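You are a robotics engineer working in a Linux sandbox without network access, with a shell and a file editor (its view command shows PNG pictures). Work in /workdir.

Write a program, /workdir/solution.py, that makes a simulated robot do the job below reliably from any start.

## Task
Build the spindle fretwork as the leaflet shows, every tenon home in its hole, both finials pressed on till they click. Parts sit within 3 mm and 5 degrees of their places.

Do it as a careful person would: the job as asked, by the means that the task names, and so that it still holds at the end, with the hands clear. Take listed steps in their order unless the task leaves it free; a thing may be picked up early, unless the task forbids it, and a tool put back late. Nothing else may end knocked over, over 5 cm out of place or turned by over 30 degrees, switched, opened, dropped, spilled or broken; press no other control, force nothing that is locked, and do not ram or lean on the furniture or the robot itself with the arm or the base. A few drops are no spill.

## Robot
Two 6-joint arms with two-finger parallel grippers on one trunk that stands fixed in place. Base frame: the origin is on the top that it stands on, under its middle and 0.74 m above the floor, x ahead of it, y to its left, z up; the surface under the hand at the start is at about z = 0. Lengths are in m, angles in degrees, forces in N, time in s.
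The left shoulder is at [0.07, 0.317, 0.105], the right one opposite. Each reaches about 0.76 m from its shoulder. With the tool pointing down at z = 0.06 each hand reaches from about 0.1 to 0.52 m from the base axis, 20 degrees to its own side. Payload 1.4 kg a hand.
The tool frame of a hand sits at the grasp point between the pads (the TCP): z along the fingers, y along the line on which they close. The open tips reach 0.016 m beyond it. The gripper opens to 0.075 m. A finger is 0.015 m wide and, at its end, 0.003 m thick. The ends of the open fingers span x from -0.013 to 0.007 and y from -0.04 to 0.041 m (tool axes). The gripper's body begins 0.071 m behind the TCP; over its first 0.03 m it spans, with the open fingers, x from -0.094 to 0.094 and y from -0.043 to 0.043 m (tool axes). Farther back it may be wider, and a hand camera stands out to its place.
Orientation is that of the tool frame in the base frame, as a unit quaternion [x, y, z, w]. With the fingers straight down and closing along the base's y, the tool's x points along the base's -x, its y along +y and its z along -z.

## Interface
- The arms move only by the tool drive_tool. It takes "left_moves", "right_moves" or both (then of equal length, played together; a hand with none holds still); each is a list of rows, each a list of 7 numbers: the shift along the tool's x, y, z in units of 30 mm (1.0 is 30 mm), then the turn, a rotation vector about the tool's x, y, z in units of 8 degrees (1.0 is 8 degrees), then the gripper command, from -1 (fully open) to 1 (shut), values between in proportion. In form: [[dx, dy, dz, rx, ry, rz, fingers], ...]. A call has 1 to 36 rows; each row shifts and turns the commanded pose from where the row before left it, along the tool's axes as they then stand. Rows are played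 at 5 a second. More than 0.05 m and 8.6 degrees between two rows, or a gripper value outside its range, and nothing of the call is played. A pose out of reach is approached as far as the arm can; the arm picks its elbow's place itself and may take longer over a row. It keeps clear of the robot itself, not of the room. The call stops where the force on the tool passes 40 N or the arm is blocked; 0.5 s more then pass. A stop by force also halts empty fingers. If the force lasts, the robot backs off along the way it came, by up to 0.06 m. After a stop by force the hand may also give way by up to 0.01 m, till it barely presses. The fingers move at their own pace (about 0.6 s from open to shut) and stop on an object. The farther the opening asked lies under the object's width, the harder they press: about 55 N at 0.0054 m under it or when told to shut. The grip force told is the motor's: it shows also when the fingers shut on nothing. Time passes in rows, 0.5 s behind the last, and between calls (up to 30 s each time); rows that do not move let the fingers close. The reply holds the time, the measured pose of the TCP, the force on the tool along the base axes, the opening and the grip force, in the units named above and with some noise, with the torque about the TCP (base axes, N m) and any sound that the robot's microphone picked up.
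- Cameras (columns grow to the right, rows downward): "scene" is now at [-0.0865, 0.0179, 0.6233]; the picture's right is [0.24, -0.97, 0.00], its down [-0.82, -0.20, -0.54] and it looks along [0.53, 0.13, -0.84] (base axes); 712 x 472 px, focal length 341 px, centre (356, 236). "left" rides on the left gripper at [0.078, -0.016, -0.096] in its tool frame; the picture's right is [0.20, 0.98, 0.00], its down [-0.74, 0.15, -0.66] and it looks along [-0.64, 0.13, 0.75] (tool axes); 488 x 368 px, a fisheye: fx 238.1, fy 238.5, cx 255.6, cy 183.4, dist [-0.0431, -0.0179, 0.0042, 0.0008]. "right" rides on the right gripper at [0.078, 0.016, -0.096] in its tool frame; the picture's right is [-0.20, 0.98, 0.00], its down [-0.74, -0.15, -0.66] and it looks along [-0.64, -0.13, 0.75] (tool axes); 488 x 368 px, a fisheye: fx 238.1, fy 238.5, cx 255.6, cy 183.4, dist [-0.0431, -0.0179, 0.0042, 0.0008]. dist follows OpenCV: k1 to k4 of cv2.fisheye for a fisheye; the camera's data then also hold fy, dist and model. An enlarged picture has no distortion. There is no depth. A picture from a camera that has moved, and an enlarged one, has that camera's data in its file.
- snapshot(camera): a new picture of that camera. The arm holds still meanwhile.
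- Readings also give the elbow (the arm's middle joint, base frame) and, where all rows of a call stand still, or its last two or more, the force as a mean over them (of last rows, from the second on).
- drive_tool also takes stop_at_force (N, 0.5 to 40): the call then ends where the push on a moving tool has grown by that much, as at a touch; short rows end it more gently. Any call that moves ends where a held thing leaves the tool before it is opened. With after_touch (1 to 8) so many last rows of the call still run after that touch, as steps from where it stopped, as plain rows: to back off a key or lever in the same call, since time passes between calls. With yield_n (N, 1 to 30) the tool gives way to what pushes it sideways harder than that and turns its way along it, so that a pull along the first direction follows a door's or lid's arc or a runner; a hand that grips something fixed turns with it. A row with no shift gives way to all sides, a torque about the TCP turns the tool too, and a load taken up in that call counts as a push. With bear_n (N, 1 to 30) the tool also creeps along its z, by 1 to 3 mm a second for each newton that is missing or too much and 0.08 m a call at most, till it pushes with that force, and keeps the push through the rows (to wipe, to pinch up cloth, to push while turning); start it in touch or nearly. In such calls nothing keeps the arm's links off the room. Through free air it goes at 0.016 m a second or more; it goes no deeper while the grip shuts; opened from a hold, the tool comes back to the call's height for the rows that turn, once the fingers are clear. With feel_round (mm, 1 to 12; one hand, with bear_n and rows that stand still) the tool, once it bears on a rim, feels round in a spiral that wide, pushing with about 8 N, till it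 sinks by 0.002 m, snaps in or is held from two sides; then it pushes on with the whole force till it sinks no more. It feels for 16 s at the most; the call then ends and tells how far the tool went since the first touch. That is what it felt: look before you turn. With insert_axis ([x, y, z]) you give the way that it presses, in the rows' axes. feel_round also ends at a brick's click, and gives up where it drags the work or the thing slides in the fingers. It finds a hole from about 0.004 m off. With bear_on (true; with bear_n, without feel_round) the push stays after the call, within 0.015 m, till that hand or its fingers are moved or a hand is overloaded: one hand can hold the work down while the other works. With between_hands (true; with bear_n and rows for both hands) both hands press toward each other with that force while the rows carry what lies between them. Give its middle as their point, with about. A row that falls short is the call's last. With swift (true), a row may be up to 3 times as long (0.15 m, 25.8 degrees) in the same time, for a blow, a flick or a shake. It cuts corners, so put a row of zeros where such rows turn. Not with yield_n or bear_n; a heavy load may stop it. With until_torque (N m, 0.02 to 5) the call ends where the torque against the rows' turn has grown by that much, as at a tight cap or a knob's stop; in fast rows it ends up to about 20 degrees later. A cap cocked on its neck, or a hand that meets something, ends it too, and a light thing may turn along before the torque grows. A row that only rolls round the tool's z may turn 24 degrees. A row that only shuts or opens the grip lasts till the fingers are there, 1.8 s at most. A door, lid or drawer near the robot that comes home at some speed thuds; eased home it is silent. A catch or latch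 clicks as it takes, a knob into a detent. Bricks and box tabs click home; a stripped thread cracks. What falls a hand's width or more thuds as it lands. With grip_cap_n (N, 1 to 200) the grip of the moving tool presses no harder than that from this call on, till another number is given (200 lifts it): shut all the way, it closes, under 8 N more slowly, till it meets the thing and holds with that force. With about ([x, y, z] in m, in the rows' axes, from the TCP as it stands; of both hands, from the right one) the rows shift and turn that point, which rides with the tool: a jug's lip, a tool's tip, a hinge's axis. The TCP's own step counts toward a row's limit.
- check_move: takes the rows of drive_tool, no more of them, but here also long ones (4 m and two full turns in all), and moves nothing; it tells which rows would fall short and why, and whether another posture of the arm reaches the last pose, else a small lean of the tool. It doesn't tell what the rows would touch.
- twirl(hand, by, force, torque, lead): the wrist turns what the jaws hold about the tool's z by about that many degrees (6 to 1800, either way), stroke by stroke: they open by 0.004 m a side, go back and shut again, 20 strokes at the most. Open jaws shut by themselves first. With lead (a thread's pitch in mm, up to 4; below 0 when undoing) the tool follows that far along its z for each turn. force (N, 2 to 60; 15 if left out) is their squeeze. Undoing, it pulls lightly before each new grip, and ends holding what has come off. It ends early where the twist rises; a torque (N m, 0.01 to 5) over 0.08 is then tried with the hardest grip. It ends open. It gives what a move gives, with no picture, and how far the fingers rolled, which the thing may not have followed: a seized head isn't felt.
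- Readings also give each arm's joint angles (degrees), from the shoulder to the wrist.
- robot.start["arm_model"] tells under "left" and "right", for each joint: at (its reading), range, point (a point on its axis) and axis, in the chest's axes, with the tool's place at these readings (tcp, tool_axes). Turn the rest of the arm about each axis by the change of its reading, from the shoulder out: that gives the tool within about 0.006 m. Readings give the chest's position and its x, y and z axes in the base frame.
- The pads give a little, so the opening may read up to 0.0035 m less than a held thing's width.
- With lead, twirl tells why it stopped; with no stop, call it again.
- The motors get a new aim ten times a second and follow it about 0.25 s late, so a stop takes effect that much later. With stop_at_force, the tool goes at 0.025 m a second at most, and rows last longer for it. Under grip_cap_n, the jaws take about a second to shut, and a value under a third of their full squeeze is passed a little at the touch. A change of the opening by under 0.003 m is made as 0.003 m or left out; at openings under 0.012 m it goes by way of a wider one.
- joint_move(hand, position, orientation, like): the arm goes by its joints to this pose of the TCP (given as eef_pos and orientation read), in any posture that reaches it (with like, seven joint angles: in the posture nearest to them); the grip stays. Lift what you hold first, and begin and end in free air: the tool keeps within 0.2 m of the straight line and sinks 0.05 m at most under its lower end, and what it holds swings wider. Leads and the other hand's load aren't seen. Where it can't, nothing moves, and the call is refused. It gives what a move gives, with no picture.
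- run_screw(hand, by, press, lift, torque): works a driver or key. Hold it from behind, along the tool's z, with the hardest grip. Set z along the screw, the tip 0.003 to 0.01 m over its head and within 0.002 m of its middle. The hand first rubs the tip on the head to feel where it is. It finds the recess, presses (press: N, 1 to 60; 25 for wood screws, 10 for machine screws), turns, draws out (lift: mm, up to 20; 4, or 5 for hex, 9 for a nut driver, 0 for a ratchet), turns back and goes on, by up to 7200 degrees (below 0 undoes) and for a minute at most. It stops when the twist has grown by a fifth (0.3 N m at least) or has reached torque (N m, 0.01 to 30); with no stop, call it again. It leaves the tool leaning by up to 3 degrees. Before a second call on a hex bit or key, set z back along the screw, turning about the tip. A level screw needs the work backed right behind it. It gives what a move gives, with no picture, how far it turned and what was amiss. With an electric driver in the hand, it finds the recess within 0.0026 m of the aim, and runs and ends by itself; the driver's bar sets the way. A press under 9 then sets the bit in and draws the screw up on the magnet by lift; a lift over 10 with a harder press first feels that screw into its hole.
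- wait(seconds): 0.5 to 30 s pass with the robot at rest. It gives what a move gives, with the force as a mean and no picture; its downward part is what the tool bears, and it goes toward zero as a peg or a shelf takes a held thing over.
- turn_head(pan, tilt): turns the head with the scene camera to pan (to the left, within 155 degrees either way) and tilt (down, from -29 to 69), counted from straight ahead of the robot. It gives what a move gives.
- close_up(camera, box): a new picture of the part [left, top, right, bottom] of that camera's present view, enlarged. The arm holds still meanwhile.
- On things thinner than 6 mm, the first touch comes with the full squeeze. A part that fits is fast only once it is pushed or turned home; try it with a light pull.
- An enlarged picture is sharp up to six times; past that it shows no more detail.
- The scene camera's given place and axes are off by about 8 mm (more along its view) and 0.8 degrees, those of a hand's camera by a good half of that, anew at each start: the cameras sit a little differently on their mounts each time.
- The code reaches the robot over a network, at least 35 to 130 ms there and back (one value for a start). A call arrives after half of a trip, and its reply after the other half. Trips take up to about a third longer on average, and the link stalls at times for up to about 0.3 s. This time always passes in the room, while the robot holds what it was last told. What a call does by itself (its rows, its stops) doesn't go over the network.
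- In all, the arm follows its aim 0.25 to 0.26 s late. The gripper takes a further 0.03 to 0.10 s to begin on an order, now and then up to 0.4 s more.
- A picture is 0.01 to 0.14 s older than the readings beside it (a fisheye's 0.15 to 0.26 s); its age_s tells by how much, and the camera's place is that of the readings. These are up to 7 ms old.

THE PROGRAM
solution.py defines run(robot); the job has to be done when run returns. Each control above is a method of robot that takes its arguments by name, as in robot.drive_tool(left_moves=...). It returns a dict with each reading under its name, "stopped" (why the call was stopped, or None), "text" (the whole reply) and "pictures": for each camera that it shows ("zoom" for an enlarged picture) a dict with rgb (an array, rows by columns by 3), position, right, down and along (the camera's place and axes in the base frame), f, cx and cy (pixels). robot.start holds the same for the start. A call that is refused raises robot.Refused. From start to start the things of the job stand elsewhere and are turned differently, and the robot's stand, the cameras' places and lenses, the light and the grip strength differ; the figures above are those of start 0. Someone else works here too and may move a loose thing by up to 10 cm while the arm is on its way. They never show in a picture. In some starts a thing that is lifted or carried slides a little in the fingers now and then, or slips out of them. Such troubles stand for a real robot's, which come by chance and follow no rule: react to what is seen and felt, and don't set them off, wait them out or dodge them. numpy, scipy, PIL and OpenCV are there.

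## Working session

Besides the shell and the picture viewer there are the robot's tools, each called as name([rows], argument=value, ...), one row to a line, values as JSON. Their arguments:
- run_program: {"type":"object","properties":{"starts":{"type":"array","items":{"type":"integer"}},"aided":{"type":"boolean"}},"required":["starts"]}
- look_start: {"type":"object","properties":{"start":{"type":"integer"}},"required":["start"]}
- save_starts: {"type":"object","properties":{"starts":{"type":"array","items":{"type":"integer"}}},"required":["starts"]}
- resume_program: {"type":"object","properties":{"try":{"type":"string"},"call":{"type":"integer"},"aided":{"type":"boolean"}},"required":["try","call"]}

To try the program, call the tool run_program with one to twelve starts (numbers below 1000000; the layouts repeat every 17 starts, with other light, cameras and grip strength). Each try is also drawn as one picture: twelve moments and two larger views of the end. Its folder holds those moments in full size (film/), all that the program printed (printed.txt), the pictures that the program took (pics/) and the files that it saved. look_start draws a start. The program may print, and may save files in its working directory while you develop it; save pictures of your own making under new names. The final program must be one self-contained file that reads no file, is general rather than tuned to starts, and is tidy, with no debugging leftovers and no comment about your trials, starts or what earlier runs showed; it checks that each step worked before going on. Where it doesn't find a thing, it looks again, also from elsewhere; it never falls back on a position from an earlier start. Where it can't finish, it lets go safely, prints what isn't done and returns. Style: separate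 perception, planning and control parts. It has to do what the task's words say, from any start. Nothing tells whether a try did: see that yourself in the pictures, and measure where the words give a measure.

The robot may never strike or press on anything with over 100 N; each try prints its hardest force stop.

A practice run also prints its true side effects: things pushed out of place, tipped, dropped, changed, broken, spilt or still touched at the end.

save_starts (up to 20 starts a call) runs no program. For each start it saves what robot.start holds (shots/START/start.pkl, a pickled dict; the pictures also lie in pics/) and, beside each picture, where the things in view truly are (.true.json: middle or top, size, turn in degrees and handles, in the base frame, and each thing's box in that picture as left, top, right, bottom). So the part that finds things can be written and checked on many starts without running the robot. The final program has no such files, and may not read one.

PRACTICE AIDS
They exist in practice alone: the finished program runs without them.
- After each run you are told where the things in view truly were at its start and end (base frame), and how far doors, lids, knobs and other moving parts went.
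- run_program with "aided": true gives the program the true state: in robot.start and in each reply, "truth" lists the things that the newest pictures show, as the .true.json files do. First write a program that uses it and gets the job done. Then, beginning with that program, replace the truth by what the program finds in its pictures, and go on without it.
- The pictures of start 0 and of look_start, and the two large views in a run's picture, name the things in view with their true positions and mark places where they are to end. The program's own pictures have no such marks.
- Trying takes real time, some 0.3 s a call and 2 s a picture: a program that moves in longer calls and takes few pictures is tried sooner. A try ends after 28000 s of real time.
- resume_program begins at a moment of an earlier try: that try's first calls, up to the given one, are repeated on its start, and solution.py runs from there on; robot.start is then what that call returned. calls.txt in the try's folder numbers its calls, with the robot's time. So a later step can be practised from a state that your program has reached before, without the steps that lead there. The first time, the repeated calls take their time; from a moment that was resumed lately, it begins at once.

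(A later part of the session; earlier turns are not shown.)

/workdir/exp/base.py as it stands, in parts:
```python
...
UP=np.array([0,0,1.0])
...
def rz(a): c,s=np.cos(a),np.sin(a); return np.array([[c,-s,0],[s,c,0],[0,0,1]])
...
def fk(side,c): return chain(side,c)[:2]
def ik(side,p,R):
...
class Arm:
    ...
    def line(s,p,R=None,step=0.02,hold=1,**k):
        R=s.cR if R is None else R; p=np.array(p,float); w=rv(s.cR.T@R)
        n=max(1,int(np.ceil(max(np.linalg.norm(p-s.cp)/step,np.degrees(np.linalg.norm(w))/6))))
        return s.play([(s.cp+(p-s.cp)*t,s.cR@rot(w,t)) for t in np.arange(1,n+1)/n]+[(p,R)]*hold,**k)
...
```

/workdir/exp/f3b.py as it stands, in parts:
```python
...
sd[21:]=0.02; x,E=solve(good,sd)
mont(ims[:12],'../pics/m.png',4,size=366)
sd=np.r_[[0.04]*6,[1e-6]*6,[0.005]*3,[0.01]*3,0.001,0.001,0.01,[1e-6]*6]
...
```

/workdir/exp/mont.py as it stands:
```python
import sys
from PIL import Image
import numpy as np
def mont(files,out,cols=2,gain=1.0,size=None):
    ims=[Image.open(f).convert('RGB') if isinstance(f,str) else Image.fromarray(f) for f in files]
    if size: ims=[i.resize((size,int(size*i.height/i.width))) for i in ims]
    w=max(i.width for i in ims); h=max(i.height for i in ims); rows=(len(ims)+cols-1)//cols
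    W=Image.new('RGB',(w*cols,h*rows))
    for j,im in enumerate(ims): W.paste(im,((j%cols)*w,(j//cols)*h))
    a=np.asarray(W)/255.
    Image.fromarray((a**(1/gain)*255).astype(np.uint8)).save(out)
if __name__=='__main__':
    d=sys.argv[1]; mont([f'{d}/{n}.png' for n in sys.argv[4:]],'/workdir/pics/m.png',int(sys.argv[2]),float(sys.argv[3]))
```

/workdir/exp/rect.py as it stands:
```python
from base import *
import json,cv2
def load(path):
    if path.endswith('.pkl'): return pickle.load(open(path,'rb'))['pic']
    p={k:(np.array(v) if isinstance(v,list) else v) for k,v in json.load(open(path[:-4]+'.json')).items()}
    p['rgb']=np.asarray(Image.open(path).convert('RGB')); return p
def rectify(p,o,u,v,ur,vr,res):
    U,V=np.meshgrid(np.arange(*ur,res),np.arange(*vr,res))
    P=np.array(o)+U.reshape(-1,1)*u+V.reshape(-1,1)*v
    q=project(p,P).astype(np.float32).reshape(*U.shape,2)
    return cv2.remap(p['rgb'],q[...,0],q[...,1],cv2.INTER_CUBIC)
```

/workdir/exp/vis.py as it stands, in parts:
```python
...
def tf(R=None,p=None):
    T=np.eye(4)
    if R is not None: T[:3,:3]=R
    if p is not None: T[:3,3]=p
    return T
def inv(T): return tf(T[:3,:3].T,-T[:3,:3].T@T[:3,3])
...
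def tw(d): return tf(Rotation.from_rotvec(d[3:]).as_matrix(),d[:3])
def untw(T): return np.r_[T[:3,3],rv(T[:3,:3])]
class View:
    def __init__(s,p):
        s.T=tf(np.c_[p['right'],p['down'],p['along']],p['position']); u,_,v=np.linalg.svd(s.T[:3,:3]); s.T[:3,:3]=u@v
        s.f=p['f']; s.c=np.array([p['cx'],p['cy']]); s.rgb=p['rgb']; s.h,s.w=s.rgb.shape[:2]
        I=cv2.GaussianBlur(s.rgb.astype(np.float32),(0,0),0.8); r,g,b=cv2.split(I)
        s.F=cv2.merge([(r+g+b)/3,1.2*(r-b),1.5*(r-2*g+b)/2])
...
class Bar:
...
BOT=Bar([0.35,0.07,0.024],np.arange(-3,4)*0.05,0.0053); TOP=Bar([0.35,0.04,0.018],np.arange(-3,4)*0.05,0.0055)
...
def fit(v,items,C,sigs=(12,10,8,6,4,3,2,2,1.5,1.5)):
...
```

run_program(starts=[0], aided=true)

```text
start 0: the program ran to its end; ended at 138 s after 109 calls; force stops 0; side effects: none; picture: runs/006_start0/film.png
truly, at the start (base frame, m): wide bottom rail middle [0.311, 0.213, 0.012], turned -89.0 degrees; dark end post middle [0.305, 0.436, 0.097], turned -91.0 degrees; low collar dowel middle [0.186, -0.058, 0.088], turned -87.0 degrees; turned spindle middle [0.437, 0.434, 0.088], turned -91.0 degrees; high collar dowel middle [0.318, -0.051, 0.088], turned -87.0 degrees; turned spindle middle [0.252, -0.055, 0.088], turned -87.0 degrees; low collar dowel middle [0.24, 0.437, 0.088], turned -91.0 degrees; dark end post middle [0.371, 0.435, 0.097], turned -91.0 degrees; drilled ball middle [0.473, 0.51, 0.013], turned 109.0 degrees; drilled ball middle [0.324, -0.166, 0.013], turned 67.0 degrees; drilled ball middle [0.162, 0.085, 0.013], turned 66.0 degrees; narrow top rail middle [0.465, 0.184, 0.009], turned -84.0 degrees; acorn finial middle [0.207, 0.026, 0.012], turned 179.0 degrees; acorn finial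 middle [0.397, 0.111, 0.012], turned 74.0 degrees; red twenty amp breaker middle [0.38, -0.275, 0.033], turned -90.0 degrees; yellow twenty five amp breaker middle [0.38, -0.33, 0.033], turned -90.0 degrees
truly, at the end (base frame, m): wide bottom rail middle [0.303, 0.213, 0.012], turned -88.0 degrees; dark end post middle [0.375, 0.277, 0.032], turned -106.0 degrees; low collar dowel middle [0.186, -0.058, 0.088], turned -87.0 degrees; turned spindle middle [0.375, 0.252, 0.029], turned -98.0 degrees; high collar dowel middle [0.318, -0.051, 0.088], turned -87.0 degrees; turned spindle middle [0.252, -0.055, 0.088], turned -87.0 degrees; low collar dowel middle [0.304, 0.309, 0.087], turned -162.0 degrees; dark end post middle [0.37, 0.434, 0.097], turned -91.0 degrees; drilled ball middle [0.473, 0.51, 0.013], turned 109.0 degrees; drilled ball middle [0.324, -0.166, 0.013], turned 67.0 degrees; drilled ball middle [0.162, 0.085, 0.013], turned 66.0 degrees; narrow top rail middle [0.465, 0.184, 0.009], turned -84.0 degrees; acorn finial middle [0.207, 0.026, 0.012], turned 179.0 degrees; acorn finial middle [0.397, 0.111, 0.012], turned 74.0 degrees; drilled offcut middle [0.337, 0.435, 0.013], turned -91.0 degrees; drilled offcut middle [0.285, -0.053, 0.013], turned -87.0 degrees
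 {'name': 'acorn finial', 'centre': [0.397, 0.111, 0.012], 'size': [0.024, 0.024, 0.041], 'yaw': 74.0, 'tilt': 90, 'foot_top_z': [0.0, 0.024]}, {'name': 'drilled offcut', 'centre': [0.337, 0.435, 0.013], 'size': [0.06, 0.26, 0.026], 'yaw': -91.0, 'tilt': 0, 'foot_top_z': [0.0, 0.026]}, {'name': 'drilled offcut', 'centre': [0.285, -0.053, 0.013], 'size': [0.06, 0.26, 0.026], 'yaw': -87.0, 'tilt': 0, 'foot_top_z': [0.0, 0.026]}]
low_r0 [235.  49. 383. 197.] 597.6 58.8 448.8 (488, 488, 3)
low_r1 [279.  65. 324. 110.] 1820.5 -148.7 1053.6 (488, 488, 3)
low_s0 [240. 106. 326. 192.] 1874.0 754.9 714.9 (472, 712, 3)
low_s1 [276. 160. 302. 185.] 5456.8 1428.0 1250.4 (472, 712, 3)
refused [218.25157342485173, -4.97016740981838, 317.66598693361993, 94.4442460989498] -4.97016740981838 is not a number from 0 to 368
[0.3093 0.313  0.    ] [('wide bottom rail', [0.311, 0.213, 0.012], 0, -89.0), ('dark end post', [0.384, 0.274, 0.035], 93, -102.0), ('low collar dowel', [0.186, -0.058, 0.088], 0, -87.0), ('turned spindle', [0.377, 0.247, 0.03], 95, -99.0), ('high collar dowel', [0.318, -0.051, 0.088], 0, -87.0), ('turned spindle', [0.252, -0.055, 0.088], 0, -87.0), ('low collar dowel', [0.306, 0.314, 0.117], 0, -141.0), ('dark end post', [0.37, 0.434, 0.097], 0, -91.0)]
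low_s2 [252. 194. 283. 225.] 5209.5 1706.3 643.1 (472, 712, 3)
down 0.16 dp [-1.4 -0.6  0.9] dR [-0.07  0.14 -0.61] F [2.  0.5 0.9] [1.11, 0.72, 1.07] []
down 0.155 dp [-0.1 -0.2  3.3] dR [ 0.01 -0.33 -0.47] F [ 0.7 -0.2  5.3] [0.18, 0.17, 6.02] []
down 0.15 dp [7.  0.6 6.9] dR [-0.03 -2.47 -0.47] F [-0.2 -0.6 10. ] [-0.04, -0.19, 9.96] []
down 0.145 dp [12.   0.6 10.7] dR [ 0.02 -3.89 -0.33] F [-1.1 -1.1 13.3] [-0.32, -0.33, 13.27] []
down 0.142 dp [10.5 -0.2  6.7] dR [-0.16 -3.19 -0.5 ] F [1.4 0.  1.3] [1.61, -0.1, 1.72] []
down 0.139 dp [ 9.6 -0.4  7.5] dR [-0.15 -2.83 -0.5 ] F [1.2 0.1 6.9] [0.83, 0.23, 6.83] []
down 0.136 dp [ 9.2 -0.5  9.5] dR [-0.16 -3.19 -0.5 ] F [-1.6  0.1 13.9] [-1.69, 0.48, 14.58] []
low_s3 [252. 194. 283. 225.] 5209.5 1706.3 643.1 (472, 712, 3)
[]
[('wide bottom rail', [0.303, 0.213, 0.012], 0, -88.0), ('dark end post', [0.375, 0.277, 0.032], 96, -106.0), ('low collar dowel', [0.186, -0.058, 0.088], 0, -87.0), ('turned spindle', [0.375, 0.252, 0.029], 94, -98.0), ('high collar dowel', [0.318, -0.051, 0.088], 0, -87.0), ('turned spindle', [0.252, -0.055, 0.088], 0, -87.0), ('low collar dowel', [0.304, 0.309, 0.087], 5, -162.0), ('dark end post', [0.37, 0.434, 0.097], 0, -91.0)]
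```

```bash
cd /workdir; grep -v "^\[{\|488, 3)\|712, 3)\|refused" runs/006_start0/printed.txt | cut -c1-330 | head -36; python3 - <<'E'
import sys; sys.path.insert(0,'exp')
from mont import mont
d='runs/006_start0/'
mont([d+n+'.png' for n in 'post_a post_b post_c post_r0 post_r1 spin_r0 spin_r1 low_r0 low_r1 post_s1 post_s2 post_s3'.split()],'pics/m.png',4,1.3,size=400)
E
```

```text
post gap 0.0261 55.0 dp [-0.8 -0.5  0.5] dR [ 0.07  0.35 -0.12] F [ 0.3 -0.5 -0.6] []
lift 0.005 dp [-0.6 -0.5 -0.6] dR [ 0.05  0.34 -0.02] F [-2.2 -0.4 -1.5] []
lift 0.01 dp [-0.9 -0.2 -0.6] dR [0.06 0.31 0.02] F [-1.3 -0.8 -1.8] []
lift 0.02 dp [-1.1 -0.4 -0.8] dR [ 0.05  0.34 -0.02] F [-1.  -0.4 -1.7] []
lift 0.035 dp [-0.5 -0.2 -0.8] dR [ 0.05  0.34 -0.02] F [-0.6 -1.6 -1.6] []
[0.3084 0.363  0.    ] [('wide bottom rail', [0.311, 0.213, 0.012], 0, -89.0), ('dark end post', [0.305, 0.366, 0.114], 5, -126.0), ('low collar dowel', [0.186, -0.058, 0.088], 0, -87.0), ('turned spindle', [0.437, 0.434, 0.088], 0, -91.0), ('high collar dowel', [0.318, -0.051, 0.088], 0, -87.0), ('turned spindle', [0.252, -0.05
down 0.16 dp [16.6  4.4 11.2] dR [ 1.32 -4.92 -0.28] F [ 1.3  0.4 11.1] [0.53, 0.68, 11.01] []
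down 0.155 dp [21.8  5.7 14.3] dR [ 1.53 -6.36 -0.25] F [ 1.2  0.2 11.7] [1.16, 0.31, 11.6] []
down 0.15 dp [27.   6.5 17. ] dR [ 1.65 -7.69 -0.35] F [ 1.5  1.3 13. ] [2.04, 0.62, 11.7] []
down 0.145 dp [31.3  7.6 20. ] dR [ 1.93 -8.98 -0.18] F [ 3.   0.6 12.6] [3.03, 0.56, 12.76] []
down 0.142 dp [34.7  7.7 21.4] dR [ 2.01 -9.7  -0.28] F [ 3.1  1.  12.3] [2.69, 0.83, 12.83] []
down 0.139 dp [36.6  8.5 23.5] dR [  2.17 -10.31  -0.25] F [ 3.5  1.  12.7] [4.06, 0.52, 13.0] []
down 0.136 dp [39.1  9.  24.8] dR [  2.35 -11.02  -0.33] F [ 4.5  1.3 13. ] [3.84, 0.31, 13.2] []
[]
[('wide bottom rail', [0.311, 0.213, 0.012], 0, -89.0), ('dark end post', [0.384, 0.274, 0.035], 93, -101.0), ('low collar dowel', [0.186, -0.058, 0.088], 0, -87.0), ('turned spindle', [0.437, 0.434, 0.088], 0, -91.0), ('high collar dowel', [0.318, -0.051, 0.088], 0, -87.0), ('turned spindle', [0.252, -0.055, 0.088], 0, -87.0), 
spin gap 0.0128 55.1 dp [-0.   1.   1.1] dR [ 0.1  -0.37 -0.08] F [ 1.2  0.7 -0.3] []
lift 0.005 dp [0.6 0.8 0.5] dR [-0.04 -0.3  -0.09] F [-3.7 -1.  -2.9] []
lift 0.01 dp [0.6 1.  0. ] dR [-0.03 -0.42  0.  ] F [-1.1 -0.8 -0.9] []
lift 0.02 dp [-0.6  0.5  0.5] dR [-0.12 -0.06 -0.11] F [-1.6 -0.9 -2.1] []
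lift 0.035 dp [-0.6  0.6  0.2] dR [-0.18  0.03  0.01] F [-2.1 -0.5 -1. ] []
[0.3101 0.263  0.    ] [('wide bottom rail', [0.311, 0.213, 0.012], 0, -89.0), ('dark end post', [0.384, 0.274, 0.035], 93, -101.0), ('low collar dowel', [0.186, -0.058, 0.088], 0, -87.0), ('turned spindle', [0.304, 0.264, 0.118], 3, -135.0), ('high collar dowel', [0.318, -0.051, 0.088], 0, -87.0), ('turned spindle', [0.252, -0.
down 0.16 dp [-1.8  0.5  0.9] dR [ 0.09  0.05 -0.14] F [ 0.4 -0.3  1.2] [1.17, -0.31, 1.14] []
down 0.155 dp [-1.2  0.9  2.9] dR [ 0.07 -0.17 -0.14] F [0.5 0.2 5.9] [0.01, -0.06, 7.23] []
down 0.15 dp [5.6 0.3 6.5] dR [-0.05 -2.09 -0.15] F [-1.4  0.2 11.2] [-0.48, 0.4, 11.1] []
down 0.145 dp [11.9 -0.6 10.1] dR [-0.18 -3.86 -0.04] F [-0.5 -0.5 14.8] [-0.59, 0.13, 13.9] []
down 0.142 dp [15.8 -1.  12. ] dR [-0.23 -5.06 -0.16] F [ 1.2 -0.5 14.4] [0.06, -0.05, 14.66] []
down 0.139 dp [18.7 -1.6 13.9] dR [-0.39 -5.77 -0.19] F [ 0.3 -0.6 14.2] [0.35, -0.08, 14.97] []
down 0.136 dp [21.9 -1.6 15.3] dR [-0.43 -6.5  -0.19] F [ 0.7 -0.2 16.2] [1.0, 0.13, 15.14] []
[]
[('wide bottom rail', [0.311, 0.213, 0.012], 0, -89.0), ('dark end post', [0.384, 0.274, 0.035], 93, -102.0), ('low collar dowel', [0.186, -0.058, 0.088], 0, -87.0), ('turned spindle', [0.377, 0.247, 0.03], 95, -99.0), ('high collar dowel', [0.318, -0.051, 0.088], 0, -87.0), ('turned spindle', [0.252, -0.055, 0.088], 0, -87.0), 
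low gap 0.0086 54.9 dp [-1.9 -0.1  0.4] dR [ 0.16  0.21 -0.02] F [-1.  -0.9  0.3] []
lift 0.005 dp [-1.3 -0.1  0. ] dR [ 0.23  0.12 -0.13] F [-0.7  0.  -1.6] []
lift 0.01 dp [-1.3  0.1  0.1] dR [ 0.2   0.11 -0.03] F [-1.   0.5 -0.9] []
lift 0.02 dp [-1.2  0.4 -0.1] dR [ 0.16  0.21 -0.02] F [-1.4 -0.7 -1.7] []
lift 0.035 dp [-1.   0.8  0.2] dR [0.19 0.07 0.11] F [-1.3 -1.6 -1. ] []
[0.3093 0.313  0.    ] [('wide bottom rail', [0.311, 0.213, 0.012], 0, -89.0), ('dark end post', [0.384, 0.274, 0.035], 93, -102.0), ('low collar dowel', [0.186, -0.058, 0.088], 0, -87.0), ('turned spindle', [0.377, 0.247, 0.03], 95, -99.0), ('high collar dowel', [0.318, -0.051, 0.088], 0, -87.0), ('turned spindle', [0.252, -0.0Traceback (most recent call last):
  File "<stdin>", line 4, in <module>
  File "/workdir/exp/mont.py", line 5, in mont
    ims=[Image.open(f).convert('RGB') if isinstance(f,str) else Image.fromarray(f) for f in files]
         ~~~~~~~~~~^^^
    fp = builtins.open(filename, "rb")
FileNotFoundError: [Errno 2] No such file or directory: 'runs/006_start0/post_a.png'
```

View /workdir/pics/m.png

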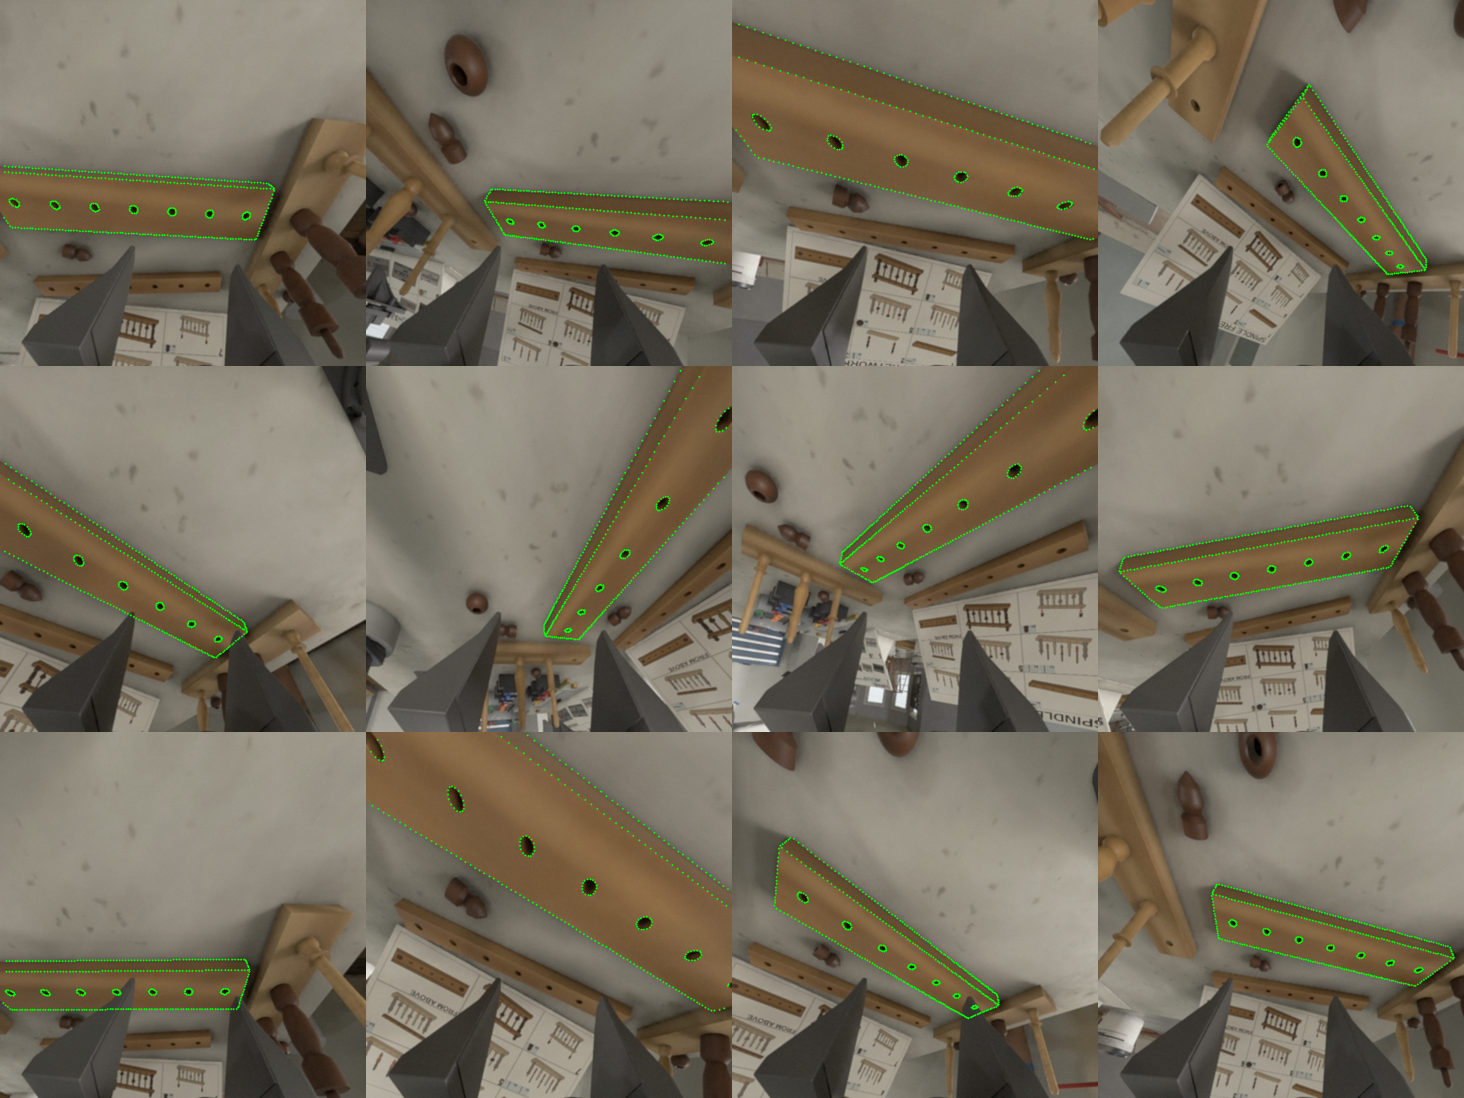

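```bash
cd /workdir; python3 - <<'E'
import sys; sys.path.insert(0,'exp')
from mont import mont
d='runs/006_start0/'
mont([d+n+'.png' for n in 'post_b post_c spin_c low_c post_r0 post_r1 spin_r0 spin_r1 low_r0 low_r1 post_s2 low_s2'.split()],'pics/m.png',4,1.3,size=420)
E
grep -o "{'name': 'dark end post'[^}]*}" runs/006_start0/printed.txt | head -3; grep -o "{'name': 'turned spindle'[^}]*}" runs/006_start0/printed.txt | sed -n 3,4p
```

```text
{'name': 'dark end post', 'centre': [0.305, 0.437, 0.113], 'size': [0.028, 0.028, 0.179], 'yaw': -91.0, 'tilt': 1, 'foot_top_z': [0.024, 0.203]}
{'name': 'dark end post', 'centre': [0.371, 0.435, 0.097], 'size': [0.028, 0.028, 0.179], 'yaw': -91.0, 'tilt': 0, 'foot_top_z': [0.007, 0.186]}
{'name': 'dark end post', 'centre': [0.384, 0.274, 0.035], 'size': [0.028, 0.028, 0.179], 'yaw': -101.0, 'tilt': 93, 'foot_top_z': [0.011, 0.06]}
{'name': 'turned spindle', 'centre': [0.435, 0.433, 0.123], 'size': [0.023, 0.023, 0.162], 'yaw': -90.0, 'tilt': 3, 'foot_top_z': [0.041, 0.204]}
{'name': 'turned spindle', 'centre': [0.252, -0.055, 0.088], 'size': [0.023, 0.023, 0.162], 'yaw': -87.0, 'tilt': 0, 'foot_top_z': [0.007, 0.169]}
```

View /workdir/pics/m.png

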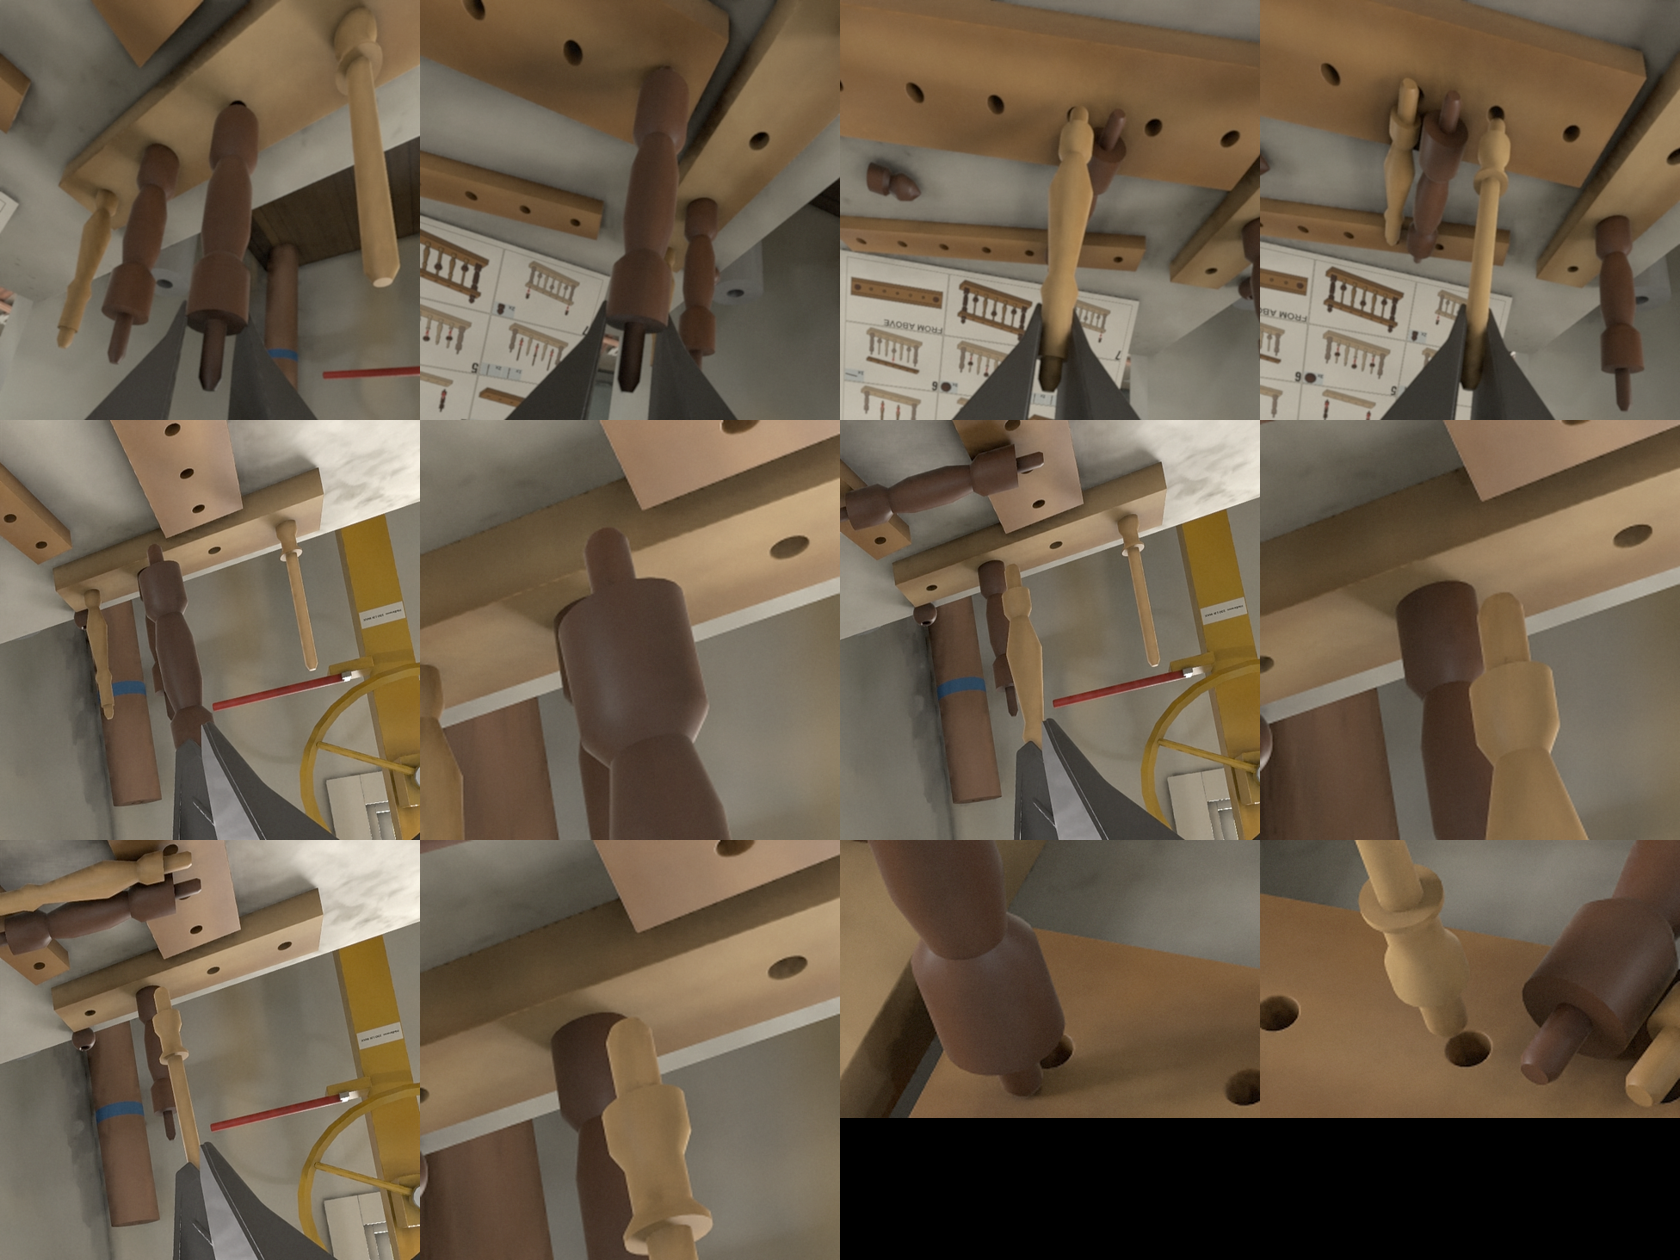

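```bash
cd /workdir/exp
cat > f4.py <<'E'
from vis import *
from mont import mont
x,M=pickle.load(open('x0.pkl','rb'))
def cam(v):
    H=v.T@inv(M); c=ik('left',H[:3,3],H[:3,:3]); p,R=fk('left',c+x[:6])
    return tw(np.r_[x[18:20],0,0,0,x[20]])@tf(R,p)@M@tw(x[12:18])
RACK=Bar([0.26,0.06,0.026],[],0.0053)
TL=tf(rz(np.radians(-1)),[0.3378,0.4355,0]); TR=tf(rz(np.radians(3)),[0.285,-0.0528,0]); Tb=tf(rz(np.radians(-89)),[0.311,0.213,0])
def strip(name,C,xy,run='004',z0=0.0,z1=0.2,res=0.0002):
    v=View(load(f'../runs/{run}_start0/{name}.pkl')); p={'position':C[:3,3],'right':C[:3,0],'down':C[:3,1],'along':C[:3,2],'f':v.f,'cx':v.c[0],'cy':v.c[1],'rgb':v.rgb}
    d=np.r_[xy,0]-C[:3,3]; d[2]=0; d/=np.linalg.norm(d); I=rectify(p,np.r_[xy,0],UP,np.cross(d,UP),(z0,z1),(-0.02,0.02),res)
    I=((I/255.)**0.8*255).astype(np.uint8)
    for k in range(0,200,5):
        X=int((k/1000-z0)/res); cv2.line(I,(X,0),(X,12 if k%10==0 else 6),(0,0,255),1)
        if k%10==0: cv2.putText(I,str(k),(X+2,24),0,0.4,(0,0,255))
    return I
if __name__=='__main__':
    v=View(load('../runs/004_start0/post.pkl')); C1,q,r,_=fit(v,[(RACK,TL),(BOT,Tb)],cam(v),(5,4,3,2,2,1.5)); print(q,r,untw(inv(cam(v))@C1))
    v=View(load('../runs/004_start0/spin2.pkl')); C2,q,r,_=fit(v,[(RACK,TR)],cam(v),(5,4,3,2,2,1.5)); print(q,r,untw(inv(cam(v))@C2))
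    S=[strip('spin',C1,[0.371,0.435]),strip('post',C1,[0.305,0.436]),strip('spin',C1,[0.437,0.434]),strip('high',C2,[0.252,-0.055]),strip('post',C1,[0.24,0.437]),strip('low_b',C1,[0.24,0.437]),strip('high',C2,[0.318,-0.051])]
    Image.fromarray(np.vstack(S)).save('../pics/m.png')
E
python3 f4.py
```

```text
0.8242811501597445 0.35485302808182095 [ 0.0007  0.0008  0.0003  0.0073 -0.0053 -0.0021]
0.9488636363636364 0.1437706081480126 [ 0.0019 -0.0043 -0.0031 -0.0118 -0.0012  0.0051]
```

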